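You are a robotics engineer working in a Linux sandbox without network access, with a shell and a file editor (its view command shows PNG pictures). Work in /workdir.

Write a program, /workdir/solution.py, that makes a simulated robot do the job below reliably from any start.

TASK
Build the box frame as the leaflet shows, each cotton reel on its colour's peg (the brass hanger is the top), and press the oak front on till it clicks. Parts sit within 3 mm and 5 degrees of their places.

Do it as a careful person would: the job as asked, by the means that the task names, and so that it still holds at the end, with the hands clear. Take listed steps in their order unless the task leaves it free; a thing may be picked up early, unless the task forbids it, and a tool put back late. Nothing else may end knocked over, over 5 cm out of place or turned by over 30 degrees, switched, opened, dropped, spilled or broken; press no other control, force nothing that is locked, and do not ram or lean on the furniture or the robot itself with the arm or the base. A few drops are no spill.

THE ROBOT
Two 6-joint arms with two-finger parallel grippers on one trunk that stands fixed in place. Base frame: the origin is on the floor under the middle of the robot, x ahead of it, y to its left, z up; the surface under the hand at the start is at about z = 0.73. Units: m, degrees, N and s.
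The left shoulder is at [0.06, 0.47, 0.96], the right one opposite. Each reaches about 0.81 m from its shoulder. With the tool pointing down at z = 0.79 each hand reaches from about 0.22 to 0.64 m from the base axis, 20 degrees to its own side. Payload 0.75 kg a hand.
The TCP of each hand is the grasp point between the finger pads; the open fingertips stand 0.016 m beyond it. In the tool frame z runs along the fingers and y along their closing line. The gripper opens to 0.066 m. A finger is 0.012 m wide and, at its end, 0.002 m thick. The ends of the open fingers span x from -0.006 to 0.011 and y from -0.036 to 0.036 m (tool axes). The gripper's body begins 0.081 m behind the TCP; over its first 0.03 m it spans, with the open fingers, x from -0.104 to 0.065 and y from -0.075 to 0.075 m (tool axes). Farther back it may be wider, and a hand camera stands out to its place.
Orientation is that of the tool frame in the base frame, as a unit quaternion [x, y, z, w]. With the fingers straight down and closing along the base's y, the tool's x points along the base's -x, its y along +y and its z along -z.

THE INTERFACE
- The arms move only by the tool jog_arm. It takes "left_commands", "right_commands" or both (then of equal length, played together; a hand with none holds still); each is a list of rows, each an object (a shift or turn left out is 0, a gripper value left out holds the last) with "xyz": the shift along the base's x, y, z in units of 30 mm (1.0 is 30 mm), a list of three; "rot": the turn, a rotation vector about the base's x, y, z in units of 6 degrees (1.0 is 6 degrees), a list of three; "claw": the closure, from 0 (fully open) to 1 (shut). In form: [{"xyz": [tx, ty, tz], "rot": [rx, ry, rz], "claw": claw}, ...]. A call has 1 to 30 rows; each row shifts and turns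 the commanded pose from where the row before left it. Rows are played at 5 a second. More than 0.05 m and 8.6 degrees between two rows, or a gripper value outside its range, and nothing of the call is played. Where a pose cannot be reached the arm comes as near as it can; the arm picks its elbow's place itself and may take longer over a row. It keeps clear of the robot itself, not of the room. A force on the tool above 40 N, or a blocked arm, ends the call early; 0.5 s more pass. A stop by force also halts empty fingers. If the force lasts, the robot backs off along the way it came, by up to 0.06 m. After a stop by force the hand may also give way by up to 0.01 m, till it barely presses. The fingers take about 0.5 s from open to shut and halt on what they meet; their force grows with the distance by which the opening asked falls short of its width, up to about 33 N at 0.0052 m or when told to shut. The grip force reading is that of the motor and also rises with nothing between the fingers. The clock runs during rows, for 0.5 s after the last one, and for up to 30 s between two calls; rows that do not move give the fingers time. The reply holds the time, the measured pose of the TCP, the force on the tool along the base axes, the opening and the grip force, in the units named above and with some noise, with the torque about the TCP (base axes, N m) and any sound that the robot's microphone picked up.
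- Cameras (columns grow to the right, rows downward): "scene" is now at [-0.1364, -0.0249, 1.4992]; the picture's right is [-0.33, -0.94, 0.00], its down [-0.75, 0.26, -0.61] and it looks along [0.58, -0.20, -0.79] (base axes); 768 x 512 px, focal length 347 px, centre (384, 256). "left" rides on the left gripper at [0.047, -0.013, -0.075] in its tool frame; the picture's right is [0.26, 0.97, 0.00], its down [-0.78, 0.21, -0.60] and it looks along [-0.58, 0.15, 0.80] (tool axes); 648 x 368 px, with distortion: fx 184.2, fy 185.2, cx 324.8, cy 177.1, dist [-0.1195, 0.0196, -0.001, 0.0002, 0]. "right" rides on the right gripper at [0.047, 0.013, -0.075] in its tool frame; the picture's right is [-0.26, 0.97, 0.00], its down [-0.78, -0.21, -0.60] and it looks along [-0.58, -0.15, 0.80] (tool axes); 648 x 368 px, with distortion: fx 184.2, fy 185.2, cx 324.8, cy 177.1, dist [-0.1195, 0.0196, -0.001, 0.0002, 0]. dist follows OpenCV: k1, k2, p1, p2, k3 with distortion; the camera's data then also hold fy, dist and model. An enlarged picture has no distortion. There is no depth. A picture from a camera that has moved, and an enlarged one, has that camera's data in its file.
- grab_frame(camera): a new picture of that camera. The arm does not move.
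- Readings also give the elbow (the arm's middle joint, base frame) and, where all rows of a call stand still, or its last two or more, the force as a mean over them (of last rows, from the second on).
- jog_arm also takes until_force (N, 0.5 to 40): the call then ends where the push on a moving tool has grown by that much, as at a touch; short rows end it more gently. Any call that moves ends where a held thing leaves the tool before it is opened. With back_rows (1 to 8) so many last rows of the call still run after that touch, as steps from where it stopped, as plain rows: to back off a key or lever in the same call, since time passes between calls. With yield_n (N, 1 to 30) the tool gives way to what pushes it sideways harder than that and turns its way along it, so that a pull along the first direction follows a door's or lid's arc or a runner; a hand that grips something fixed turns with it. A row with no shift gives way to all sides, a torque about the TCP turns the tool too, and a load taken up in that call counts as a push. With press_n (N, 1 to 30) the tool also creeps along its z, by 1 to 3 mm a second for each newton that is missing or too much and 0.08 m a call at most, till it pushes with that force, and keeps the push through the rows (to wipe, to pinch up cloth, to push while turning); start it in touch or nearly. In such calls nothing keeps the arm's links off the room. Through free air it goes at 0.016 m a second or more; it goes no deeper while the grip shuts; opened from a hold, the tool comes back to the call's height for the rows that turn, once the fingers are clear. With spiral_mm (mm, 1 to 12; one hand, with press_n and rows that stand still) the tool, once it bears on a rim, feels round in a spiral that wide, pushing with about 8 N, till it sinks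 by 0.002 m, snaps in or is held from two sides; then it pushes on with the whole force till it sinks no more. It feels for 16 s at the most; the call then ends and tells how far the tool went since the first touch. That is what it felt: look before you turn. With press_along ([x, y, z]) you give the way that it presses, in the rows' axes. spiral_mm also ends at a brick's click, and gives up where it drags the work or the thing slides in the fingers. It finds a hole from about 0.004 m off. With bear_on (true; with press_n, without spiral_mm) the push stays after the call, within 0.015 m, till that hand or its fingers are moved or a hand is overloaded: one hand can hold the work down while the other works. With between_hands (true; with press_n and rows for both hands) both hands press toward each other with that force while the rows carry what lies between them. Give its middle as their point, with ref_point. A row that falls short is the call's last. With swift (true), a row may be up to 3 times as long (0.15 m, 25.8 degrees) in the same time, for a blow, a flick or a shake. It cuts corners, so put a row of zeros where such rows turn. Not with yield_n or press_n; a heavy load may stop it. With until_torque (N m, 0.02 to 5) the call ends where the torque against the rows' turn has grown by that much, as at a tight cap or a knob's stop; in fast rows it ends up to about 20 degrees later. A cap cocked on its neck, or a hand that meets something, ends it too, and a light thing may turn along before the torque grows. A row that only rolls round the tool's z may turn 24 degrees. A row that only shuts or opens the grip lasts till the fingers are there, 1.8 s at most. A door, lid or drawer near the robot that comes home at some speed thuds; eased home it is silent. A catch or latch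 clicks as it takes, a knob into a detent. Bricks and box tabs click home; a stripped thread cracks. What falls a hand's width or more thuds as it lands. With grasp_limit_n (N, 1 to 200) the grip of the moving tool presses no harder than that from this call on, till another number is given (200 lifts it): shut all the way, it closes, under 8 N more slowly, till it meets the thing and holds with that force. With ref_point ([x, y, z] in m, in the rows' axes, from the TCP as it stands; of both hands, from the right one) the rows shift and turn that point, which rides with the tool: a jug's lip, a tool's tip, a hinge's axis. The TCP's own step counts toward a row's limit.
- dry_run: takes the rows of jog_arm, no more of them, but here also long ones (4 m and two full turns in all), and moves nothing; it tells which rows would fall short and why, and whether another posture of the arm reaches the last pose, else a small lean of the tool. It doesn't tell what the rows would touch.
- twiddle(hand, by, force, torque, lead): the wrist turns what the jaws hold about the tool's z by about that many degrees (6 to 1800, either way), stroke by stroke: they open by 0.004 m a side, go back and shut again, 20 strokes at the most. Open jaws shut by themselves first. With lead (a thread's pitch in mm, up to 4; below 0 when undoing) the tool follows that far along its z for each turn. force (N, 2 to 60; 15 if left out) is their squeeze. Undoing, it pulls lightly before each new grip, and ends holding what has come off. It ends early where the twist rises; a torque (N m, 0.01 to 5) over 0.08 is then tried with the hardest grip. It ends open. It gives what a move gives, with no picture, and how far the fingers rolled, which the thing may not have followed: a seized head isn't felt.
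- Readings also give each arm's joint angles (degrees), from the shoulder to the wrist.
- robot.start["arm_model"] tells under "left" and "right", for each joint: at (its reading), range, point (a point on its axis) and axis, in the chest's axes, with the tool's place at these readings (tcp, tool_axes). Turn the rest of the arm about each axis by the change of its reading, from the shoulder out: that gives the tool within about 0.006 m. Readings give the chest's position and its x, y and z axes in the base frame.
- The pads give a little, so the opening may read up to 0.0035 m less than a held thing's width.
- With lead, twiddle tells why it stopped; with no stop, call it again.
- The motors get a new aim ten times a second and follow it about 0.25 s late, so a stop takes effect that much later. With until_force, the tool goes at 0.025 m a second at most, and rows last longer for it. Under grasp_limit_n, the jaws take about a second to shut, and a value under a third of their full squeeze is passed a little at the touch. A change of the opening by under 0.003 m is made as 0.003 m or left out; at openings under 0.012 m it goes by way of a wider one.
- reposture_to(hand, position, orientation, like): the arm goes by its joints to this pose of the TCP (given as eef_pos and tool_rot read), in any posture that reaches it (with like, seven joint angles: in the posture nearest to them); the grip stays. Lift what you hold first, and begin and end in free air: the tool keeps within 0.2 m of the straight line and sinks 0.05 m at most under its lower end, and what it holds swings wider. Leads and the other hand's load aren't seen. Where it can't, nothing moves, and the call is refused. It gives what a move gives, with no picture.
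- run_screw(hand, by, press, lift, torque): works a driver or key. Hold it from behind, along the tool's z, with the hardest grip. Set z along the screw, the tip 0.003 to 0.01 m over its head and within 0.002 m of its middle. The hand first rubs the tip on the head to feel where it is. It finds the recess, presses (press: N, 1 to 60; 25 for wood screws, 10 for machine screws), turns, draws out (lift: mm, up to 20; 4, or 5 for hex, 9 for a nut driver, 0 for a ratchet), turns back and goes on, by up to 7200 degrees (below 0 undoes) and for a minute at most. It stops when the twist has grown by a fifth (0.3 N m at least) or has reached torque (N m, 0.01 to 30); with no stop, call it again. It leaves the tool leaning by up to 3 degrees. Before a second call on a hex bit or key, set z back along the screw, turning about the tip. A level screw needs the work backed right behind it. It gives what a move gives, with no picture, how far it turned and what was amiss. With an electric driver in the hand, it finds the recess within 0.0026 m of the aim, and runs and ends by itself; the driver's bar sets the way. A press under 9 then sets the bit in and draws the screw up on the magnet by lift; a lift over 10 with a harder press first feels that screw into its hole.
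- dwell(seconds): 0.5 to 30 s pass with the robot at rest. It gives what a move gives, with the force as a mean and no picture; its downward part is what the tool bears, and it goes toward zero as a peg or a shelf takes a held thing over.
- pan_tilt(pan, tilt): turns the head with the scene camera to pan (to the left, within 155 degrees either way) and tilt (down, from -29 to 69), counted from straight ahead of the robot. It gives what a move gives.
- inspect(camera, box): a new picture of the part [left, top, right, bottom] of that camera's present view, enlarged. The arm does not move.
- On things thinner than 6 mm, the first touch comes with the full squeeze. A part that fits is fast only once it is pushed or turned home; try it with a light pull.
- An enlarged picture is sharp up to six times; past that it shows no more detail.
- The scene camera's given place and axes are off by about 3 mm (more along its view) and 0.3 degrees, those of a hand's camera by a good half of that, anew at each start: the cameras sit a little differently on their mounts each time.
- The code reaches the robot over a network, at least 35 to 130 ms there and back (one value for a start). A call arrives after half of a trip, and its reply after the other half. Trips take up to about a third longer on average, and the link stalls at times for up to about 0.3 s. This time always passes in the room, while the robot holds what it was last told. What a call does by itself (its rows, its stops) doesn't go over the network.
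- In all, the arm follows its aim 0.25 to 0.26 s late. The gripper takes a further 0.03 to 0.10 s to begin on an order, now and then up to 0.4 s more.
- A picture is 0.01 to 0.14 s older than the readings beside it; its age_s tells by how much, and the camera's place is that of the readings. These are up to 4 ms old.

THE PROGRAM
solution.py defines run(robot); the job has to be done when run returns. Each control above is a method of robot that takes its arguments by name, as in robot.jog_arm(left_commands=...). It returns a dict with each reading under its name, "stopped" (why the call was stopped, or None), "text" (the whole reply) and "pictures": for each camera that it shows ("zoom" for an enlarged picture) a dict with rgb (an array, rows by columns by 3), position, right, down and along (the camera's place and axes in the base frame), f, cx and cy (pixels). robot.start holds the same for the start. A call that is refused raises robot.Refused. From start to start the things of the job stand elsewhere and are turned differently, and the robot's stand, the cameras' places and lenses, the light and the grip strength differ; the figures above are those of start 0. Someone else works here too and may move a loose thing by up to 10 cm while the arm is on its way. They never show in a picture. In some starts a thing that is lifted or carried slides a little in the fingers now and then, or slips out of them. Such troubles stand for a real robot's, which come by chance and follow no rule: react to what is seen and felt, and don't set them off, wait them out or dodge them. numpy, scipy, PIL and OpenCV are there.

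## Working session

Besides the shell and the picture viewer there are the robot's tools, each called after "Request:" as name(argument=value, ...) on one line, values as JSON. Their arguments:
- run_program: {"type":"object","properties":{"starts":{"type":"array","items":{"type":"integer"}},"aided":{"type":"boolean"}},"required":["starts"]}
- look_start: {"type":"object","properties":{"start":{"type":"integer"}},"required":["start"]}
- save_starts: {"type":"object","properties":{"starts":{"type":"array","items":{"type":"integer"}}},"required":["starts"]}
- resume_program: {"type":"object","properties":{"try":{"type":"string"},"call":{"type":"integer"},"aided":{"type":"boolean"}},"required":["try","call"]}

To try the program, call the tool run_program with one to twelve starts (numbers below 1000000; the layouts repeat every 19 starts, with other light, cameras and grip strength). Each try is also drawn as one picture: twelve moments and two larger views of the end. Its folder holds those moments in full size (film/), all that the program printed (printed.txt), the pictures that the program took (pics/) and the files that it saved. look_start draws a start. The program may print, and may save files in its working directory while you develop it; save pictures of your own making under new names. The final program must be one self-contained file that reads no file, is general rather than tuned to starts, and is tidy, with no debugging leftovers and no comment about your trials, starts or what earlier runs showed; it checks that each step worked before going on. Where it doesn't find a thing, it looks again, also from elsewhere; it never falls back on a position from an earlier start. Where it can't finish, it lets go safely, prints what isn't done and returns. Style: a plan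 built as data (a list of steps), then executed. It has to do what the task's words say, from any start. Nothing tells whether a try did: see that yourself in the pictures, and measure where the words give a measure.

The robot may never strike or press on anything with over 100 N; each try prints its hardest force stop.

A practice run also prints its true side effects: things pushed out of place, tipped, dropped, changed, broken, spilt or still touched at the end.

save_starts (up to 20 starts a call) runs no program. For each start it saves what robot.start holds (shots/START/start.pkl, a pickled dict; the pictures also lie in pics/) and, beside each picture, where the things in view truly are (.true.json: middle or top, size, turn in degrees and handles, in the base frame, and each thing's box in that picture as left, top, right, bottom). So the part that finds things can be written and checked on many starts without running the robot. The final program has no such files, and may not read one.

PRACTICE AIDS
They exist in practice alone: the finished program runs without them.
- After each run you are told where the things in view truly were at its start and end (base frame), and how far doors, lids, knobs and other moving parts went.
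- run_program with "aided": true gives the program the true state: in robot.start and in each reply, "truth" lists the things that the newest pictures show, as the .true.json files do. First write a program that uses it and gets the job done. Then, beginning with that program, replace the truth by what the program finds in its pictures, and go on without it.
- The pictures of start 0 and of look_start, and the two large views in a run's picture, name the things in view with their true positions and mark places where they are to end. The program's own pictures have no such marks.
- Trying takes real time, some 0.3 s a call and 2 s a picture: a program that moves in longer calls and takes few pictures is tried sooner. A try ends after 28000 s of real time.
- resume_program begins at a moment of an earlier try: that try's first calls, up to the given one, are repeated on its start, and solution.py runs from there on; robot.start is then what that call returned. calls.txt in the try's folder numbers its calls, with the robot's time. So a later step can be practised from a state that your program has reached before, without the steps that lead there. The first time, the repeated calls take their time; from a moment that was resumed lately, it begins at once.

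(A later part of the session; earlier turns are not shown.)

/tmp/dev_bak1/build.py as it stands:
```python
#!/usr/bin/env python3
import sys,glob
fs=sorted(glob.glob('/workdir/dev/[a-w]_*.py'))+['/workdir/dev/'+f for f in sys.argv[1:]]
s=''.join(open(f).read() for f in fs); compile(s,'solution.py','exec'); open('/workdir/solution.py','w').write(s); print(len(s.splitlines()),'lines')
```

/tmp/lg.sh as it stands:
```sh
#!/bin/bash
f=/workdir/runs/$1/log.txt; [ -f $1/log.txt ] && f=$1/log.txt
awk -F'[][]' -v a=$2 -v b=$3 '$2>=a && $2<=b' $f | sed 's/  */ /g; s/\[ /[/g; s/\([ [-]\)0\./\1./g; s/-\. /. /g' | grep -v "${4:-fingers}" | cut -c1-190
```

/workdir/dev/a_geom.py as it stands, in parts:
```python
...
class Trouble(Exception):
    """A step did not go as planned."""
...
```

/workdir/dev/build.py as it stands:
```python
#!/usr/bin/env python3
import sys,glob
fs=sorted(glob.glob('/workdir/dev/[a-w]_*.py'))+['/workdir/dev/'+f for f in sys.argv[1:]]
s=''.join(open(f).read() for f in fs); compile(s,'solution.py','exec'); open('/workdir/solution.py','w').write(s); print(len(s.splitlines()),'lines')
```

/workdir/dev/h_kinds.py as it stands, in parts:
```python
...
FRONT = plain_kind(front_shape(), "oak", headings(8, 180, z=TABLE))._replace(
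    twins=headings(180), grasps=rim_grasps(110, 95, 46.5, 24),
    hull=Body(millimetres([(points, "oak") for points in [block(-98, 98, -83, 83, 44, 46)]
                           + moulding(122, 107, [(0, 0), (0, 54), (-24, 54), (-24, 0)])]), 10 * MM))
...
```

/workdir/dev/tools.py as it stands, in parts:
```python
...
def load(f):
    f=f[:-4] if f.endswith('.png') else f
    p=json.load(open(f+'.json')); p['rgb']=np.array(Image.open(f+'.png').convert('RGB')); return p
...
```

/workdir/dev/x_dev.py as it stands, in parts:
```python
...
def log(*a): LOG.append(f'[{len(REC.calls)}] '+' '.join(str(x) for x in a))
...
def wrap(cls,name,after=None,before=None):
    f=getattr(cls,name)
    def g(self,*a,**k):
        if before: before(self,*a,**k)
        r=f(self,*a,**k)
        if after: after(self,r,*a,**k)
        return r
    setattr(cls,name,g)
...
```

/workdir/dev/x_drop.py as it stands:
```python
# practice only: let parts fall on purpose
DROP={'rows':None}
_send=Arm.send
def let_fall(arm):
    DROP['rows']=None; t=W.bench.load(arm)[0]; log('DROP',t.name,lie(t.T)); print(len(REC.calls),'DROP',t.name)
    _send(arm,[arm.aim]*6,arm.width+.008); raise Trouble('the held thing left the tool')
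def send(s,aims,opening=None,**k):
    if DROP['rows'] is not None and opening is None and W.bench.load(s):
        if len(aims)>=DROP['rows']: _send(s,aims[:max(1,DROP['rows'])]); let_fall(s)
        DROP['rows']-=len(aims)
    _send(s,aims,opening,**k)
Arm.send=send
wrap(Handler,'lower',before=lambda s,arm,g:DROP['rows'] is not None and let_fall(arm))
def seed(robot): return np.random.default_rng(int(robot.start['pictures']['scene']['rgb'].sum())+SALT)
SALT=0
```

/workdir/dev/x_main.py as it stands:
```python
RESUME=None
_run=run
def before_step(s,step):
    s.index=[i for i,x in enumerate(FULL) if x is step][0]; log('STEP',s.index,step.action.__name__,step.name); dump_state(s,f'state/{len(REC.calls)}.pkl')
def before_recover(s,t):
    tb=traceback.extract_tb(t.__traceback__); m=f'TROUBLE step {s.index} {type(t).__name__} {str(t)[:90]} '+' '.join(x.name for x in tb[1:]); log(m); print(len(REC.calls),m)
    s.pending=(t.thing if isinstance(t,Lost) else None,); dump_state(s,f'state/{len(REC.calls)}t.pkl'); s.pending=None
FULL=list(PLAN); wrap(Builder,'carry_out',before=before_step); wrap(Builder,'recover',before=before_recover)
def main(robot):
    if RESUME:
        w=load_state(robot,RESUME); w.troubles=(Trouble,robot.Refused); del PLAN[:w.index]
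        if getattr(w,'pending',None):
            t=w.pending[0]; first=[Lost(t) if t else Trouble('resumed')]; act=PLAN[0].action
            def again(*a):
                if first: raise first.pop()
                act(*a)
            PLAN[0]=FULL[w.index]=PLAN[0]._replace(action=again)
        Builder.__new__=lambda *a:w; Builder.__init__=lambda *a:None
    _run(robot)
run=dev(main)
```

```bash
cd /workdir && cat > dev/x_inject.py <<'EOF'
# practice only: drops at random steps, then the normal recovery
TODO=None
def arm_drop(s,step):
    global W,TODO,RNG
    W=s; i=[k for k,x in enumerate(FULL) if x is step][0]
    if TODO is None:
        RNG=seed(REC); TODO=[] if RESUME else [int(RNG.integers(2,11)),int(RNG.integers(12,20))]
    DROP['rows']=int(RNG.integers(4,10) if RNG.random()<.5 else RNG.integers(8,36 if i<11 else 50)) if i in TODO else None
wrap(Builder,'carry_out',before=arm_drop)
SALT=2
TOWS={'n':None}
def tow_drop(s,t,h,path,*a):
    if t.kind is FRONT and a:
        if TOWS['n'] is None: TOWS['n']=-1 if RESUME else int(RNG.integers(3,15))
        TOWS['n']-=1
        if TOWS['n']==0:
            log('DROP front'); print(len(REC.calls),'DROP front'); _send(h.arm,[h.arm.aim]*6,h.arm.width+.02); raise Trouble('the held thing left the tool')
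wrap(Handler,'tow',before=tow_drop)
EOF
python dev/build.py x_dev.py x_main.py x_drop.py x_inject.py
```

```text
2170 lines
```

Request:
run_program(starts=[20,21,22,24,27,28,31,32,34,36], aided=true)

```text
start 20: the program ran to its end; ended at 2209 s after 1252 calls; force stops 0; side effects: none; picture: runs/036_start20/film.png
truly, at the start (base frame, m): box frame back middle [0.447, -0.05, 0.749], turned -89.0 degrees; long lining strip middle [0.582, 0.135, 0.757], turned -12.0 degrees; long lining strip middle [0.59, 0.17, 0.757], turned -12.0 degrees; short lining strip middle [0.597, 0.205, 0.757], turned -12.0 degrees; short lining strip middle [0.605, 0.24, 0.757], turned -12.0 degrees; long divider middle [0.612, 0.275, 0.752], turned -12.0 degrees; long divider middle [0.62, 0.31, 0.752], turned -12.0 degrees; short divider middle [0.628, 0.346, 0.752], turned -12.0 degrees; short divider middle [0.635, 0.381, 0.752], turned -12.0 degrees; red cotton reel middle [0.394, -0.506, 0.744], turned -55.0 degrees; orange cotton reel middle [0.404, -0.385, 0.744], turned -86.0 degrees; yellow cotton reel middle [0.489, -0.228, 0.744], turned -99.0 degrees; green cotton reel middle [0.413, -0.446, 0.744], turned -94.0 degrees; blue cotton reel middle [0.37, -0.215, 0.744], turned -85.0 degrees; purple cotton reel middle [0.409, -0.262, 0.744], turned 156.0 degrees; pink cotton reel middle [0.358, -0.261, 0.744], turned -102.0 degrees
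truly, at the end (base frame, m): box frame back middle [0.45, -0.049, 0.749], turned -88.0 degrees; long lining strip middle [0.52, -0.047, 0.761], turned -88.0 degrees; long lining strip middle [0.351, -0.052, 0.761], turned -88.0 degrees; short lining strip middle [0.433, 0.049, 0.761], turned -178.0 degrees; short lining strip middle [0.44, -0.148, 0.761], turned -178.0 degrees; long divider middle [0.433, 0.289, 0.746], turned 90.0 degrees; long divider middle [0.62, 0.311, 0.752], turned -12.0 degrees; short divider middle [0.628, 0.347, 0.752], turned -12.0 degrees; short divider middle [0.636, 0.382, 0.752], turned -12.0 degrees; red cotton reel middle [0.488, 0.017, 0.764], turned 68.0 degrees; orange cotton reel middle [0.49, -0.048, 0.764], turned 170.0 degrees; yellow cotton reel middle [0.492, -0.113, 0.764], turned 83.0 degrees; green cotton reel middle [0.433, 0.015, 0.764], turned -48.0 degrees; blue cotton reel middle [0.435, -0.049, 0.764], turned 174.0 degrees; purple cotton reel middle [0.437, -0.115, 0.764], turned 112.0 degrees; pink cotton reel middle [0.378, 0.014, 0.764], turned 64.0 degrees
193 DROP purple reel
194 TROUBLE step 7 Trouble the held thing left the tool fit fetch slide follow advance send let_fall
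402 DROP left lining
403 TROUBLE step 14 Trouble the held thing left the tool fit insert g settle follow advance send let_fall
602 TROUBLE step 16 Lost the upper long divider is not where it was fit
692 TROUBLE step 16 Lost the upper long divider is not where it was fit
793 TROUBLE step 16 Lost the upper long divider is not where it was fit
879 TROUBLE step 16 Lost the upper long divider is not where it was fit
977 TROUBLE step 16 Lost the upper long divider is not where it was fit
1065 TROUBLE step 16 Lost the upper long divider is not where it was fit
1151 TROUBLE step 16 Lost the upper long divider is not where it was fit
Stopped: the upper long divider is not where it was. Not done: fit the upper long divider, fit the lower long divider, fit the left short divider, fit the right short divider, line up the oak front, draw on the oak front, press the oak front, check the oak front.
calls 1252 real 2555 cpu 405

start 21: the program ran to its end; ended at 1538 s after 849 calls; force stops 0; side effects: none; picture: runs/036_start21/film.png
truly, at the start (base frame, m): box frame back middle [0.46, -0.077, 0.749], turned 92.0 degrees; long lining strip middle [0.497, 0.111, 0.757], turned -5.0 degrees; long lining strip middle [0.499, 0.147, 0.757], turned -5.0 degrees; short lining strip middle [0.502, 0.183, 0.757], turned -5.0 degrees; short lining strip middle [0.505, 0.219, 0.757], turned -5.0 degrees; long divider middle [0.508, 0.255, 0.752], turned -5.0 degrees; long divider middle [0.511, 0.291, 0.752], turned -5.0 degrees; short divider middle [0.514, 0.327, 0.752], turned -5.0 degrees; short divider middle [0.516, 0.363, 0.752], turned -5.0 degrees; red cotton reel middle [0.417, -0.517, 0.744], turned -123.0 degrees; orange cotton reel middle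 [0.409, -0.364, 0.744], turned -101.0 degrees; yellow cotton reel middle [0.349, -0.304, 0.744], turned -94.0 degrees; green cotton reel middle [0.357, -0.471, 0.744], turned -117.0 degrees; blue cotton reel middle [0.347, -0.256, 0.744], turned -108.0 degrees; purple cotton reel middle [0.41, -0.26, 0.744], turned -88.0 degrees; pink cotton reel middle [0.419, -0.418, 0.744], turned -82.0 degrees
truly, at the end (base frame, m): box frame back middle [0.398, -0.166, 0.749], turned 92.0 degrees; long lining strip middle [0.328, -0.169, 0.761], turned -88.0 degrees; long lining strip middle [0.496, -0.163, 0.761], turned -88.0 degrees; short lining strip middle [0.415, -0.265, 0.761], turned 2.0 degrees; short lining strip middle [0.409, -0.066, 0.761], turned -178.0 degrees; long divider middle [0.385, -0.167, 0.766], turned -88.0 degrees; long divider middle [0.44, -0.165, 0.766], turned -88.0 degrees; short divider middle [0.413, -0.199, 0.766], turned 2.0 degrees; short divider middle [0.411, -0.133, 0.766], turned 2.0 degrees; red cotton reel middle [0.359, -0.232, 0.764], turned 9.0 degrees; orange cotton reel middle [0.358, -0.167, 0.764], turned 19.0 degrees; yellow cotton reel middle [0.356, -0.102, 0.764], turned 38.0 degrees; green cotton reel middle [0.414, -0.23, 0.764], turned -52.0 degrees; blue cotton reel middle [0.412, -0.166, 0.764], turned 46.0 degrees; purple cotton reel middle [0.411, -0.101, 0.764], turned -24.0 degrees; pink cotton reel middle [0.469, -0.228, 0.764], turned -53.0 degrees
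209 DROP pink reel
210 TROUBLE step 8 Trouble the held thing left the tool fit fetch slide follow advance send let_fall
328 DROP top lining
329 TROUBLE step 12 Trouble the held thing left the tool fit insert g settle follow advance send let_fall
757 DROP front
758 TROUBLE step 21 Trouble the held thing left the tool draw_on tow g tow_drop
The box frame is built, and its front has clicked home.
calls 849 real 2096 cpu 426

start 22: the program ran to its end; ended at 1038 s after 572 calls; force stops 0; side effects: none; picture: runs/036_start22/film.png
truly, at the start (base frame, m): box frame back middle [0.524, -0.053, 0.749], turned -90.0 degrees; long lining strip middle [0.497, 0.144, 0.757], turned 20.0 degrees; long lining strip middle [0.485, 0.178, 0.757], turned 20.0 degrees; short lining strip middle [0.473, 0.211, 0.757], turned 20.0 degrees; short lining strip middle [0.461, 0.245, 0.757], turned 20.0 degrees; long divider middle [0.449, 0.279, 0.752], turned 20.0 degrees; long divider middle [0.436, 0.313, 0.752], turned 20.0 degrees; short divider middle [0.424, 0.347, 0.752], turned 20.0 degrees; short divider middle [0.412, 0.381, 0.752], turned 20.0 degrees; red cotton reel middle [0.337, -0.507, 0.744], turned -113.0 degrees; orange cotton reel middle [0.408, -0.385, 0.744], turned -90.0 degrees; yellow cotton reel middle [0.331, -0.307, 0.744], turned -78.0 degrees; green cotton reel middle [0.4, -0.435, 0.744], turned -81.0 degrees; blue cotton reel middle [0.358, -0.161, 0.744], turned -144.0 degrees; purple cotton reel middle [0.401, -0.281, 0.744], turned -66.0 degrees; pink cotton reel middle [0.364, -0.368, 0.744], turned -89.0 degrees
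truly, at the end (base frame, m): box frame back middle [0.423, -0.052, 0.749], turned -90.0 degrees; long lining strip middle [0.493, -0.052, 0.761], turned -90.0 degrees; long lining strip middle [0.324, -0.051, 0.761], turned 90.0 degrees; short lining strip middle [0.408, 0.047, 0.761], turned 0.0 degrees; short lining strip middle [0.408, -0.151, 0.761], turned -180.0 degrees; long divider middle [0.435, -0.051, 0.766], turned 90.0 degrees; long divider middle [0.38, -0.051, 0.766], turned 90.0 degrees; short divider middle [0.42, 0.37, 0.746], turned 21.0 degrees; short divider middle [0.41, 0.387, 0.752], turned 20.0 degrees; red cotton reel middle [0.464, 0.013, 0.764], turned 7.0 degrees; orange cotton reel middle [0.464, -0.051, 0.764], turned -24.0 degrees; yellow cotton reel middle [0.464, -0.116, 0.764], turned 162.0 degrees; green cotton reel middle [0.409, 0.013, 0.764], turned -127.0 degrees; blue cotton reel middle [0.408, -0.052, 0.764], turned -21.0 degrees; purple cotton reel middle [0.409, -0.117, 0.764], turned 69.0 degrees; pink cotton reel middle [0.354, 0.013, 0.764], turned 23.0 degrees
71 TROUBLE step 3 Lost the oak front is not where it was fit fetch take seize approach glance
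238 DROP pink reel
239 TROUBLE step 8 Trouble the held thing left the tool fit insert travel follow advance send let_fall
553 DROP left short divider
554 TROUBLE step 18 Trouble the held thing left the tool fit fetch slide follow advance send let_fall
572 TROUBLE step 18 Trouble the left short divider can be put nowhere fit set_down
572 TROUBLE step 18 Trouble the left short divider can be put nowhere fit set_down
572 TROUBLE step 18 Trouble the left short divider can be put nowhere fit set_down
572 TROUBLE step 18 Trouble the left short divider can be put nowhere fit set_down
572 TROUBLE step 18 Trouble the left short divider can be put nowhere fit set_down
572 TROUBLE step 18 Trouble the left short divider can be put nowhere fit set_down
Stopped: the left short divider can be put nowhere. Not done: fit the left short divider, fit the right short divider, line up the oak front, draw on the oak front, press the oak front, check the oak front.
calls 572 real 1377 cpu 307

start 24: the program ran to its end; ended at 613 s after 340 calls; force stops 0; side effects: none; picture: runs/036_start24/film.png
truly, at the start (base frame, m): box frame back middle [0.435, -0.069, 0.749], turned -87.0 degrees; long lining strip middle [0.443, 0.125, 0.757], turned 15.0 degrees; long lining strip middle [0.434, 0.16, 0.757], turned 15.0 degrees; short lining strip middle [0.424, 0.195, 0.757], turned 15.0 degrees; short lining strip middle [0.415, 0.23, 0.757], turned 15.0 degrees; long divider middle [0.406, 0.265, 0.752], turned 15.0 degrees; long divider middle [0.397, 0.299, 0.752], turned 15.0 degrees; short divider middle [0.387, 0.334, 0.752], turned 15.0 degrees; short divider middle [0.378, 0.369, 0.752], turned 15.0 degrees; red cotton reel middle [0.304, -0.527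, 0.744], turned -116.0 degrees; orange cotton reel middle [0.322, -0.39, 0.744], turned -97.0 degrees; yellow cotton reel middle [0.263, -0.313, 0.744], turned -82.0 degrees; green cotton reel middle [0.239, -0.472, 0.744], turned -102.0 degrees; blue cotton reel middle [0.249, -0.228, 0.744], turned -122.0 degrees; purple cotton reel middle [0.322, -0.272, 0.744], turned -89.0 degrees; pink cotton reel middle [0.255, -0.358, 0.744], turned 1.0 degrees
truly, at the end (base frame, m): box frame back middle [0.434, -0.07, 0.749], turned -87.0 degrees; long lining strip middle [0.438, 0.14, 0.752], turned 15.0 degrees; long lining strip middle [0.432, 0.165, 0.758], turned 15.0 degrees; short lining strip middle [0.424, 0.196, 0.757], turned 15.0 degrees; short lining strip middle [0.415, 0.231, 0.757], turned 15.0 degrees; long divider middle [0.406, 0.266, 0.752], turned 15.0 degrees; long divider middle [0.396, 0.301, 0.752], turned 15.0 degrees; short divider middle [0.387, 0.335, 0.752], turned 15.0 degrees; short divider middle [0.378, 0.37, 0.752], turned 15.0 degrees; red cotton reel middle [0.471, -0.002, 0.764], turned 50.0 degrees; orange cotton reel middle [0.475, -0.067, 0.764], turned 148.0 degrees; yellow cotton reel middle [0.478, -0.132, 0.764], turned -35.0 degrees; green cotton reel middle [0.416, -0.005, 0.764], turned 95.0 degrees; blue cotton reel middle [0.42, -0.07, 0.764], turned -45.0 degrees; purple cotton reel middle [0.423, -0.136, 0.764], turned -131.0 degrees; pink cotton reel middle [0.361, -0.009, 0.764], turned -110.0 degrees
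69 DROP orange reel
70 TROUBLE step 3 Trouble the held thing left the tool fit insert travel follow advance send let_fall
223 TROUBLE step 8 Lost the pink reel is not where it was fit fetch take seize approach glance
326 DROP top lining
327 TROUBLE step 12 Trouble the held thing left the tool fit fetch slide follow advance send let_fall
340 TROUBLE step 12 Trouble the top lining can be put nowhere fit set_down
340 TROUBLE step 12 Trouble the top lining can be put nowhere fit set_down
340 TROUBLE step 12 Trouble the top lining can be put nowhere fit set_down
340 TROUBLE step 12 Trouble the top lining can be put nowhere fit set_down
340 TROUBLE step 12 Trouble the top lining can be put nowhere fit set_down
340 TROUBLE step 12 Trouble the top lining can be put nowhere fit set_down
Stopped: the top lining can be put nowhere. Not done: fit the top lining, fit the bottom lining, fit the left lining, fit the right lining, fit the upper long divider, fit the lower long divider, fit the left short divider, fit the right short divider, line up the oak front, draw on the oak front, press the oak front, check the oak front.
calls 340 real 981 cpu 254

start 27: the program ran to its end; ended at 1073 s after 549 calls; force stops 0; side effects: none; picture: runs/036_start27/film.png
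truly, at the start (base frame, m): box frame back middle [0.492, -0.109, 0.749], turned -173.0 degrees; long lining strip middle [0.429, 0.105, 0.757], turned 16.0 degrees; long lining strip middle [0.419, 0.139, 0.757], turned 16.0 degrees; short lining strip middle [0.409, 0.174, 0.757], turned 16.0 degrees; short lining strip middle [0.399, 0.209, 0.757], turned 16.0 degrees; long divider middle [0.389, 0.243, 0.752], turned 16.0 degrees; long divider middle [0.379, 0.278, 0.752], turned 16.0 degrees; short divider middle [0.369, 0.312, 0.752], turned 16.0 degrees; short divider middle [0.359, 0.347, 0.752], turned 16.0 degrees; red cotton reel middle [0.354, -0.549, 0.744], turned 50.0 degrees; orange cotton reel middle [0.358, -0.424, 0.744], turned 165.0 degrees; yellow cotton reel middle [0.28, -0.35, 0.744], turned -95.0 degrees; green cotton reel middle [0.288, -0.518, 0.744], turned -112.0 degrees; blue cotton reel middle [0.299, -0.231, 0.744], turned -121.0 degrees; purple cotton reel middle [0.341, -0.285, 0.744], turned -77.0 degrees; pink cotton reel middle [0.304, -0.398, 0.744], turned -80.0 degrees
truly, at the end (base frame, m): box frame back middle [0.421, -0.108, 0.749], turned -173.0 degrees; long lining strip middle [0.43, -0.177, 0.761], turned 7.0 degrees; long lining strip middle [0.41, -0.01, 0.761], turned -173.0 degrees; short lining strip middle [0.518, -0.082, 0.761], turned 97.0 degrees; short lining strip middle [0.321, -0.105, 0.761], turned 97.0 degrees; long divider middle [0.272, -0.053, 0.732], turned 99.0 degrees; long divider middle [0.38, 0.272, 0.752], turned 16.0 degrees; short divider middle [0.37, 0.306, 0.752], turned 16.0 degrees; short divider middle [0.359, 0.341, 0.752], turned 16.0 degrees; red cotton reel middle [0.49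, -0.141, 0.764], turned -47.0 degrees; orange cotton reel middle [0.426, -0.148, 0.764], turned 134.0 degrees; yellow cotton reel middle [0.362, -0.156, 0.764], turned -104.0 degrees; green cotton reel middle [0.484, -0.087, 0.764], turned 92.0 degrees; blue cotton reel middle [0.42, -0.094, 0.764], turned 101.0 degrees; purple cotton reel middle [0.355, -0.101, 0.764], turned -176.0 degrees; pink cotton reel middle [0.478, -0.032, 0.764], turned -163.0 degrees
134 DROP green reel
135 TROUBLE step 5 Trouble the held thing left the tool fit insert travel follow advance send let_fall
265 TROUBLE step 9 Lost the white reel is not where it was fit fetch take seize approach glance
319 TROUBLE step 10 Lost the white reel is not where it was fit
513 DROP upper long divider
514 TROUBLE step 16 Trouble the held thing left the tool fit fetch hand_over travel follow advance send let_fall
540 TROUBLE step 16 Trouble something is in the fingers' way at the upper long divider fit fetch take seize approach
543 TROUBLE step 16 Trouble the upper long divider can be put nowhere fit set_down
546 TROUBLE step 16 Trouble the upper long divider can be put nowhere fit set_down
549 TROUBLE step 16 Trouble the upper long divider can be put nowhere fit set_down
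549 TROUBLE step 16 Trouble the upper long divider can be put nowhere fit set_down
549 TROUBLE step 16 Trouble the upper long divider can be put nowhere fit set_down
Stopped: the upper long divider can be put nowhere. Not done: fit the upper long divider, fit the lower long divider, fit the left short divider, fit the right short divider, line up the oak front, draw on the oak front, press the oak front, check the oak front.
calls 549 real 1381 cpu 313

start 28: the program ran to its end; ended at 1480 s after 794 calls; force stops 0; side effects: none; picture: runs/036_start28/film.png
truly, at the start (base frame, m): box frame back middle [0.493, -0.065, 0.749], turned -179.0 degrees; long lining strip middle [0.518, 0.118, 0.757], turned -19.0 degrees; long lining strip middle [0.53, 0.152, 0.757], turned -19.0 degrees; short lining strip middle [0.542, 0.186, 0.757], turned -19.0 degrees; short lining strip middle [0.553, 0.22, 0.757], turned -19.0 degrees; long divider middle [0.565, 0.254, 0.752], turned -19.0 degrees; long divider middle [0.577, 0.288, 0.752], turned -19.0 degrees; short divider middle [0.589, 0.322, 0.752], turned -19.0 degrees; short divider middle [0.601, 0.356, 0.752], turned -19.0 degrees; red cotton reel middle [0.357, -0.473, 0.744], turned -65.0 degrees; orange cotton reel middle [0.402, -0.371, 0.744], turned -102.0 degrees; yellow cotton reel middle [0.34, -0.294, 0.744], turned -108.0 degrees; green cotton reel middle [0.413, -0.443, 0.744], turned -90.0 degrees; blue cotton reel middle [0.348, -0.236, 0.744], turned -87.0 degrees; purple cotton reel middle [0.401, -0.258, 0.744], turned -101.0 degrees; pink cotton reel middle [0.339, -0.344, 0.744], turned -94.0 degrees
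truly, at the end (base frame, m): box frame back middle [0.419, -0.165, 0.749], turned -180.0 degrees; long lining strip middle [0.42, -0.235, 0.761], turned 0.0 degrees; long lining strip middle [0.417, -0.066, 0.761], turned 0.0 degrees; short lining strip middle [0.518, -0.15, 0.761], turned -90.0 degrees; short lining strip middle [0.32, -0.152, 0.761], turned -89.0 degrees; long divider middle [0.419, -0.178, 0.766], turned -180.0 degrees; long divider middle [0.418, -0.124, 0.766], turned 0.0 degrees; short divider middle [0.451, -0.151, 0.766], turned -89.0 degrees; short divider middle [0.386, -0.151, 0.766], turned -89.0 degrees; red cotton reel middle [0.484, -0.204, 0.764], turned 98.0 degrees; orange cotton reel middle [0.419, -0.205, 0.764], turned 70.0 degrees; yellow cotton reel middle [0.354, -0.205, 0.764], turned -92.0 degrees; green cotton reel middle [0.484, -0.149, 0.764], turned 26.0 degrees; blue cotton reel middle [0.418, -0.15, 0.764], turned 110.0 degrees; purple cotton reel middle [0.354, -0.15, 0.764], turned 110.0 degrees; pink cotton reel middle [0.483, -0.095, 0.764], turned 21.0 degrees
82 DROP orange reel
83 TROUBLE step 3 Trouble the held thing left the tool fit fetch slide follow advance send let_fall
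486 DROP upper long divider
487 TROUBLE step 16 Trouble the held thing left the tool fit insert travel follow advance send let_fall
729 DROP front
730 TROUBLE step 21 Trouble the held thing left the tool draw_on tow g tow_drop
The box frame is built, and its front has clicked home.
calls 794 real 1944 cpu 378

start 31: the program ran to its end; ended at 792 s after 455 calls; force stops 0; side effects: none; picture: runs/036_start31/film.png
truly, at the start (base frame, m): box frame back middle [0.482, -0.075, 0.749], turned -172.0 degrees; long lining strip middle [0.514, 0.12, 0.757], turned -10.0 degrees; long lining strip middle [0.52, 0.155, 0.757], turned -10.0 degrees; short lining strip middle [0.526, 0.191, 0.757], turned -10.0 degrees; short lining strip middle [0.532, 0.226, 0.757], turned -10.0 degrees; long divider middle [0.538, 0.262, 0.752], turned -10.0 degrees; long divider middle [0.545, 0.297, 0.752], turned -10.0 degrees; short divider middle [0.551, 0.333, 0.752], turned -10.0 degrees; short divider middle [0.557, 0.368, 0.752], turned -10.0 degrees; red cotton reel middle [0.334, -0.512, 0.744], turned -99.0 degrees; orange cotton reel middle [0.398, -0.39, 0.744], turned -76.0 degrees; yellow cotton reel middle [0.337, -0.296, 0.744], turned -86.0 degrees; green cotton reel middle [0.379, -0.474, 0.744], turned -93.0 degrees; blue cotton reel middle [0.363, -0.242, 0.744], turned -93.0 degrees; purple cotton reel middle [0.416, -0.249, 0.744], turned -90.0 degrees; pink cotton reel middle [0.342, -0.352, 0.744], turned -88.0 degrees
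truly, at the end (base frame, m): box frame back middle [0.417, -0.096, 0.749], turned -172.0 degrees; long lining strip middle [0.426, -0.165, 0.761], turned 8.0 degrees; long lining strip middle [0.403, 0.002, 0.761], turned 8.0 degrees; short lining strip middle [0.526, 0.206, 0.752], turned -10.0 degrees; short lining strip middle [0.533, 0.231, 0.757], turned -10.0 degrees; long divider middle [0.538, 0.262, 0.752], turned -10.0 degrees; long divider middle [0.544, 0.298, 0.752], turned -10.0 degrees; short divider middle [0.551, 0.333, 0.752], turned -10.0 degrees; short divider middle [0.557, 0.369, 0.752], turned -10.0 degrees; red cotton reel middle [0.487, -0.127, 0.764], turned -165.0 degrees; orange cotton reel middle [0.422, -0.135, 0.764], turned -44.0 degrees; yellow cotton reel middle [0.358, -0.144, 0.764], turned -77.0 degrees; green cotton reel middle [0.479, -0.072, 0.764], turned 15.0 degrees; blue cotton reel middle [0.414, -0.082, 0.764], turned 75.0 degrees; purple cotton reel middle [0.35, -0.09, 0.764], turned -83.0 degrees; pink cotton reel middle [0.472, -0.019, 0.764], turned 0.0 degrees
32 TROUBLE step 2 Lost the oak front is not where it was fit fetch take seize approach glance
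233 DROP pink reel
234 TROUBLE step 8 Trouble the held thing left the tool fit fetch slide follow advance send let_fall
404 TROUBLE step 13 Trouble the left arm was stopped: stopped in row 9 (left hand): the held thing left the tool; the  fit fetch slide follow advance send send
446 DROP left lining
447 TROUBLE step 14 Trouble the held thing left the tool fit fetch slide follow advance send let_fall
455 TROUBLE step 14 Trouble the left lining can be put nowhere fit set_down
455 TROUBLE step 14 Trouble the left lining can be put nowhere fit set_down
455 TROUBLE step 14 Trouble the left lining can be put nowhere fit set_down
455 TROUBLE step 14 Trouble the left lining can be put nowhere fit set_down
455 TROUBLE step 14 Trouble the left lining can be put nowhere fit set_down
455 TROUBLE step 14 Trouble the left lining can be put nowhere fit set_down
Stopped: the left lining can be put nowhere. Not done: fit the left lining, fit the right lining, fit the upper long divider, fit the lower long divider, fit the left short divider, fit the right short divider, line up the oak front, draw on the oak front, press the oak front, check the oak front.
calls 455 real 1103 cpu 242

start 32: the program ran to its end; ended at 914 s after 497 calls; force stops 0; side effects: none; picture: runs/036_start32/film.png
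truly, at the start (base frame, m): box frame back middle [0.437, -0.135, 0.749], turned -93.0 degrees; long lining strip middle [0.395, 0.043, 0.757], turned 9.0 degrees; long lining strip middle [0.389, 0.078, 0.757], turned 9.0 degrees; short lining strip middle [0.384, 0.114, 0.757], turned 9.0 degrees; short lining strip middle [0.378, 0.149, 0.757], turned 9.0 degrees; long divider middle [0.372, 0.185, 0.752], turned 9.0 degrees; long divider middle [0.367, 0.221, 0.752], turned 9.0 degrees; short divider middle [0.361, 0.256, 0.752], turned 9.0 degrees; short divider middle [0.355, 0.292, 0.752], turned 9.0 degrees; red cotton reel middle [0.248, -0.522, 0.744], turned 137.0 degrees; orange cotton reel middle [0.306, -0.43, 0.744], turned -67.0 degrees; yellow cotton reel middle [0.243, -0.334, 0.744], turned -95.0 degrees; green cotton reel middle [0.322, -0.501, 0.744], turned -113.0 degrees; blue cotton reel middle [0.255, -0.242, 0.744], turned -104.0 degrees; purple cotton reel middle [0.293, -0.303, 0.744], turned 70.0 degrees; pink cotton reel middle [0.246, -0.387, 0.744], turned -122.0 degrees
truly, at the end (base frame, m): box frame back middle [0.437, -0.135, 0.749], turned -93.0 degrees; long lining strip middle [0.506, -0.138, 0.761], turned 87.0 degrees; long lining strip middle [0.338, -0.129, 0.761], turned 87.0 degrees; short lining strip middle [0.429, -0.035, 0.761], turned 177.0 degrees; short lining strip middle [0.379, 0.165, 0.751], turned 9.0 degrees; long divider middle [0.375, 0.188, 0.752], turned 9.0 degrees; long divider middle [0.368, 0.221, 0.752], turned 9.0 degrees; short divider middle [0.363, 0.256, 0.752], turned 9.0 degrees; short divider middle [0.357, 0.292, 0.752], turned 9.0 degrees; red cotton reel middle [0.481, -0.072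, 0.764], turned -12.0 degrees; orange cotton reel middle [0.477, -0.137, 0.764], turned 4.0 degrees; yellow cotton reel middle [0.473, -0.202, 0.764], turned -81.0 degrees; green cotton reel middle [0.426, -0.069, 0.764], turned 19.0 degrees; blue cotton reel middle [0.423, -0.135, 0.764], turned -96.0 degrees; purple cotton reel middle [0.419, -0.199, 0.764], turned 82.0 degrees; pink cotton reel middle [0.371, -0.066, 0.764], turned 63.0 degrees
224 DROP pink reel
225 TROUBLE step 8 Trouble the held thing left the tool fit insert travel follow advance send let_fall
407 DROP right lining
408 TROUBLE step 15 Trouble the held thing left the tool fit fetch slide follow advance send let_fall
424 TROUBLE step 15 Trouble something is in the fingers' way at the right lining fit fetch take seize approach
435 TROUBLE step 15 Trouble something is in the fingers' way at the right lining fit fetch take seize approach
448 TROUBLE step 15 Trouble something is in the fingers' way at the right lining fit fetch take seize approach
460 TROUBLE step 15 Trouble something is in the fingers' way at the right lining fit fetch take seize approach
471 TROUBLE step 15 Trouble something is in the fingers' way at the right lining fit fetch take seize approach
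482 TROUBLE step 15 Trouble something is in the fingers' way at the right lining fit fetch take seize approach
Stopped: something is in the fingers' way at the right lining. Not done: fit the right lining, fit the upper long divider, fit the lower long divider, fit the left short divider, fit the right short divider, line up the oak front, draw on the oak front, press the oak front, check the oak front.
calls 497 real 995 cpu 165

start 34: the program ran to its end; ended at 1458 s after 828 calls; force stops 0; side effects: none; picture: runs/036_start34/film.png
truly, at the start (base frame, m): box frame back middle [0.445, -0.079, 0.749], turned -94.0 degrees; long lining strip middle [0.327, 0.118, 0.757], turned -6.0 degrees; long lining strip middle [0.331, 0.154, 0.757], turned -6.0 degrees; short lining strip middle [0.334, 0.189, 0.757], turned -6.0 degrees; short lining strip middle [0.338, 0.225, 0.757], turned -6.0 degrees; long divider middle [0.341, 0.261, 0.752], turned -6.0 degrees; long divider middle [0.345, 0.297, 0.752], turned -6.0 degrees; short divider middle [0.349, 0.333, 0.752], turned -6.0 degrees; short divider middle [0.352, 0.368, 0.752], turned -6.0 degrees; red cotton reel middle [0.256, -0.462, 0.744], turned -82.0 degrees; orange cotton reel middle [0.311, -0.377, 0.744], turned -90.0 degrees; yellow cotton reel middle [0.241, -0.287, 0.744], turned -96.0 degrees; green cotton reel middle [0.301, -0.42, 0.744], turned -84.0 degrees; blue cotton reel middle [0.242, -0.172, 0.744], turned -83.0 degrees; purple cotton reel middle [0.294, -0.253, 0.744], turned -78.0 degrees; pink cotton reel middle [0.262, -0.367, 0.744], turned -96.0 degrees
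truly, at the end (base frame, m): box frame back middle [0.431, -0.174, 0.749], turned -94.0 degrees; long lining strip middle [0.5, -0.179, 0.761], turned 86.0 degrees; long lining strip middle [0.333, -0.167, 0.761], turned 86.0 degrees; short lining strip middle [0.423, -0.074, 0.761], turned 176.0 degrees; short lining strip middle [0.409, -0.272, 0.761], turned 176.0 degrees; long divider middle [0.444, -0.176, 0.766], turned 86.0 degrees; long divider middle [0.389, -0.172, 0.766], turned -94.0 degrees; short divider middle [0.419, -0.141, 0.766], turned 176.0 degrees; short divider middle [0.414, -0.206, 0.766], turned -4.0 degrees; red cotton reel middle [0.477, -0.112, 0.764], turned 121.0 degrees; orange cotton reel middle [0.472, -0.177, 0.764], turned -40.0 degrees; yellow cotton reel middle [0.467, -0.241, 0.764], turned -25.0 degrees; green cotton reel middle [0.421, -0.108, 0.764], turned -172.0 degrees; blue cotton reel middle [0.417, -0.173, 0.764], turned 110.0 degrees; purple cotton reel middle [0.412, -0.238, 0.764], turned -45.0 degrees; pink cotton reel middle [0.367, -0.104, 0.764], turned 81.0 degrees
70 DROP orange reel
71 TROUBLE step 3 Trouble the held thing left the tool fit fetch slide follow advance send let_fall
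519 DROP lower long divider
520 TROUBLE step 17 Trouble the held thing left the tool fit insert travel follow advance send let_fall
738 DROP front
739 TROUBLE step 21 Trouble the held thing left the tool draw_on tow g tow_drop
The box frame is built, and its front has clicked home.
calls 828 real 1885 cpu 374

start 36: the program ran to its end; ended at 1548 s after 860 calls; force stops 0; side effects: none; picture: runs/036_start36/film.png
truly, at the start (base frame, m): box frame back middle [0.475, -0.182, 0.749], turned -97.0 degrees; long lining strip middle [0.486, -0.002, 0.757], turned -3.0 degrees; long lining strip middle [0.488, 0.034, 0.757], turned -3.0 degrees; short lining strip middle [0.49, 0.07, 0.757], turned -3.0 degrees; short lining strip middle [0.492, 0.106, 0.757], turned -3.0 degrees; long divider middle [0.494, 0.142, 0.752], turned -3.0 degrees; long divider middle [0.496, 0.178, 0.752], turned -3.0 degrees; short divider middle [0.498, 0.214, 0.752], turned -3.0 degrees; short divider middle [0.5, 0.25, 0.752], turned -3.0 degrees; red cotton reel middle [0.312, -0.561, 0.744], turned 37.0 degrees; orange cotton reel middle [0.366, -0.479, 0.744], turned -131.0 degrees; yellow cotton reel middle [0.306, -0.374, 0.744], turned -81.0 degrees; green cotton reel middle [0.363, -0.548, 0.744], turned -90.0 degrees; blue cotton reel middle [0.288, -0.209, 0.744], turned 160.0 degrees; purple cotton reel middle [0.307, -0.313, 0.744], turned -105.0 degrees; pink cotton reel middle [0.282, -0.431, 0.744], turned -102.0 degrees
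truly, at the end (base frame, m): box frame back middle [0.441, -0.169, 0.749], turned -98.0 degrees; long lining strip middle [0.51, -0.178, 0.761], turned -98.0 degrees; long lining strip middle [0.343, -0.155, 0.761], turned -98.0 degrees; short lining strip middle [0.439, -0.068, 0.761], turned 172.0 degrees; short lining strip middle [0.413, -0.265, 0.761], turned -8.0 degrees; long divider middle [0.454, -0.17, 0.766], turned 82.0 degrees; long divider middle [0.399, -0.163, 0.766], turned 82.0 degrees; short divider middle [0.431, -0.134, 0.766], turned -8.0 degrees; short divider middle [0.422, -0.199, 0.766], turned 172.0 degrees; red cotton reel middle [0.489, -0.11, 0.764], turned -136.0 degrees; orange cotton reel middle [0.48, -0.175, 0.764], turned -134.0 degrees; yellow cotton reel middle [0.472, -0.239, 0.764], turned -74.0 degrees; green cotton reel middle [0.435, -0.102, 0.764], turned 14.0 degrees; blue cotton reel middle [0.426, -0.166, 0.764], turned 145.0 degrees; purple cotton reel middle [0.417, -0.231, 0.764], turned -112.0 degrees; pink cotton reel middle [0.381, -0.095, 0.764], turned -104.0 degrees
200 DROP pink reel
201 TROUBLE step 8 Trouble the held thing left the tool fit insert travel follow advance send let_fall
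320 DROP top lining
321 TROUBLE step 12 Trouble the held thing left the tool fit insert travel follow advance send let_fall
363 TROUBLE step 12 Lost the top lining is not where it was fit
794 DROP front
795 TROUBLE step 21 Trouble the held thing left the tool draw_on tow g tow_drop
The box frame is built, and its front has clicked home.
calls 860 real 1964 cpu 377
```

```bash
cd /workdir && /tmp/lg.sh 036_start31 396 425 | cut -c1-170; python - <<'EOF'
import pickle
S,C=pickle.load(open('/workdir/runs/036_start31/rec.pkl','rb'))
for k in (402,403):
    c=C[k]; print(k+1,c[0],len(c[1].get('left_commands',[])),c[2]['stopped'],c[2]['left_eef_pos'],c[2]['left_gripper_width'],c[2].get('heard'))
EOF
for r in 22 24 31 32 27; do echo == $r; grep -h "DROP\|FALLEN" runs/036_start$r/log.txt | tail -3 | sed 's/  */ /g' | cut -c1-170; done
```

```text
[397] obs back True s.87n498 [. . . . . -.]
[397] obs rack True s.82n325 [. . . . . -.]
[398] obs rack True l.77n561|l.76n558 [.1 -.1 . . . . ]
[398] obs bottom lining True l.00n115 [. . . . . .]
[399] settled [.6 -.4 .2 -.3 -.1 .2]
[400] obs rack True l.73n424|l.74n427 [. . . . . .]
[400] obs bottom lining True l.00n127 [. . . . . .]
[400] settled [.6 -.2 .2 -.2 -.2 .2]
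[403] grip left .0 .0068
[404] > stopped in row 9 (left hand): the held thing left the tool; the commanded pose is now the measured one
[404] TROUBLE step 13 Trouble the left arm was stopped: stopped in row 9 (left hand): the held thing left the tool; the fit fetch slide follow advance send send
[405] grip left .0 .0
[406] grip left 10.0 .01
[409] grip left 66.0 .0656
[410] grip right 66.0 .0657
[413] FALLEN bottom lining True [513.1 158.3 756.9 .1 -.1 -9.8] [([.511, .157, .757], -10.0, 0)]
[413] PLAN bottom lining left c0.0 tip[-15. . 3.] lean-10 cam180 | None | left c0.2 tip[-15. . 3.] lean-10 cam180
[415] obs back True s.85n490 [. . . . . -.]
[415] obs rack True s.80n255 [. . . . . .]
[415] obs bottom lining True s.97n71 [. . . . . .]
[416] obs bottom lining True l.00n76 [. . -.1 . . . ]
[417] settled [-.1 -.2 -1.6 .3 -.1 .1]
[418] obs bottom lining True l.97n90 [. . . . . -.]
[418] settled [-.3 . -1.2 .3 -.1 .2]
[420] grip left .0 .0068
[425] obs back True s.95n669 r.80n496 l.00n52 [.1 -.1 .1 . . . ]
[425] obs bottom lining True s.73n44 r.59n69 l.97n59|s.79n46 r.56n69 l.93n58|r.59n70 s.75n45 l.97n59|l.93n57 s.84n45 r.48n64- [.2 . -.6 -.6 . . ]
403 jog_arm 3 None [0.5074, 0.1561, 0.7765] 0.0068 None
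404 jog_arm 9 stopped in row 9 (left hand): the held thing left the tool; the commanded pose is now the measured one [0.5081, 0.1566, 0.8363] 0.0 None
== 22
[566] FALLEN left short divider False [426.5 356.9 789.4 -0.6 -0.7 19.8] []
[569] FALLEN left short divider False [426.6 357. 789.4 -0.6 -0.7 19.8] []
[572] FALLEN left short divider True [ 570.3 -304. 746.9 2. 1. 11.6] []
== 24
[326] DROP top lining [437.7 128.6 789.9 -0.1 0.1 15.3]
[337] FALLEN top lining False [436.4 128. 791. -0.1 0.4 14.8] []
[340] FALLEN top lining True [433.1 143.6 752.7 -68.5 0.1 14.8] [([0.438, 0.14, 0.752], 15.0, 68)]
== 31
[413] FALLEN bottom lining True [513.1 158.3 756.9 0.1 -0.1 -9.8] [([0.511, 0.157, 0.757], -10.0, 0)]
[446] DROP left lining [526. 191.6 787.6 0. 0.6 -9.7]
[455] FALLEN left lining True [528.9 206.6 751.6 -67.8 -0.2 -9.6] [([0.526, 0.206, 0.752], -10.0, 68)]
== 32
[233] FALLEN pink reel True [ 430.8 -106.1 764.3 0.3 -0.4 1.1] [([0.427, -0.108, 0.764], -103.0, 180)]
[407] DROP right lining [383.2 147.8 813.4 -0.7 -0.2 9. ]
[417] FALLEN right lining True [ 381.5 165.2 751.4 73.7 -0. -171. ] [([0.377, 0.165, 0.751], 9.0, 74)]
== 27
[326] FALLEN white reel True [ 296.7 -222.9 744.4 0.2 -0. 28.5] []
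[513] DROP upper long divider [326.1 -89.7 963.3 -0.5 -0.6 79.5]
[523] FALLEN upper long divider True [273.1 -52.7 732.4 87. 0.2 -80.8] [([0.272, -0.053, 0.732], 99.0, 90)]
```

```bash
cd /workdir && /tmp/lg.sh 036_start20 395 700 | grep "STEP\|PLAN\|LOWER\|MISFIT\|FALLEN\|TROUBLE\|DROP" | cut -c1-170
```

```text
[402] DROP left lining [427.6 45.9 814.2 -.4 . .4]
[403] TROUBLE step 14 Trouble the held thing left the tool fit insert g settle follow advance send let_fall
[412] FALLEN left lining True [422.5 49.9 781.4 179.7 16.4 .2] [([.419, .049, .783], 1.0, 17)]
[412] PLAN left lining right c0.2 tip[-45. . -3.] lean-40 cam0 | (array([330., 90., 950.]), -40) | left c0.0 tip[. . 3.] lean-0 cam180
[426] MISFIT hand_over left lining 9.3 [-3.5 3.3 4. -.8 -2.6 -.6]
[456] LOWER -.2 [-.4 -.3 -.2 -.2 -.2 -.4] [-.6, 1.0, 7.0]
[461] MISFIT confirm left lining .6 [. .2 . -.3 .1 -.2]
[461] STEP 15 fit right lining
[461] PLAN right lining left c0.4 tip[-60. . 3.] lean-20 cam180 | (array([360., ., 930.]), -60) | right c0.5 tip[45. . 3.] lean20 cam180
[478] MISFIT hand_over right lining 2.3 [-2.1 -.2 .4 . -.1 -.1]
[512] LOWER 3.6 [7.7 1.2 3.6 -2.4 -2.2 -1.1] [-19.5, -16.9, 17.9]
[517] MISFIT confirm right lining .4 [.2 -.2 .2 .2 . . ]
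[517] STEP 16 fit upper long divider
[517] PLAN upper long divider left c0.4 tip[-45. . 4.] lean-20 cam180 | None | left c0.1 tip[-45. . 4.] lean-20 cam180
[544] LOWER 8.7 [-.1 -2.4 8.7 -.9 -.3 .1] [1.5, -2.7, 8.2]
[560] LOWER 9.4 [.1 -2.3 9.4 -.7 -.1 .1] [-7.8, 6.8, 10.0]
[576] LOWER 9.2 [.2 -1.3 9.2 -.6 -.1 .3] [-1.2, -.1, 8.1]
[591] LOWER 11.9 [.4 -.9 11.9 -.7 .1 . ] [2.2, -3.3, 7.5]
[592] PLAN upper long divider left c0.0 tip[-43.3 .1 3.1] lean-34 cam-179 | None | left c0.2 tip[-43.3 .1 3.1] lean-34 cam-179
[600] LOWER -1.2 [-.2 -1.4 -1.2 . -.2 -.2] [.2, -.4, 4.5]
[602] TROUBLE step 16 Lost the upper long divider is not where it was fit
[613] FALLEN upper long divider True [435.1 248.3 745.8 -1.3 .1 89.8] [([.433, .248, .746], 90.0, 0)]
[613] PLAN upper long divider left c0.1 tip[-15. . -2.] lean20 cam-0 | None | left c1.2 tip[-15. . -2.] lean20 cam-0
[640] LOWER 7.2 [.6 -1.4 7.2 -.7 -.1 .2] [2.2, -5.2, 8.1]
[653] LOWER 11.9 [1.5 -.7 11.9 -.6 . . ] [-1.5, 2.4, 8.2]
[667] LOWER 7.3 [.7 -2.3 7.3 -.6 -.4 .2] [5.5, -4.8, 9.9]
[681] LOWER 7.3 [.3 -1.4 7.3 -.3 -.3 -.1] [-13.9, 12.1, 11.0]
[682] PLAN upper long divider left c0.0 tip[-13.6 -.2 -3.3] lean31 cam0 | None | left c0.0 tip[-13.6 -.2 -3.3] lean31 cam0
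[690] LOWER .1 [.3 1.1 .1 . -.1 -.2] [-13.8, 10.9, 8.1]
[692] TROUBLE step 16 Lost the upper long divider is not where it was fit
[699] FALLEN upper long divider True [407.4 251.5 745.6 -1.5 . 120. ] [([.406, .251, .746], 120.0, 0)]
[699] PLAN upper long divider left c0.0 tip[-15. . -2.] lean20 cam-0 | None | left c1.2 tip[-15. . -2.] lean20 cam-0
```

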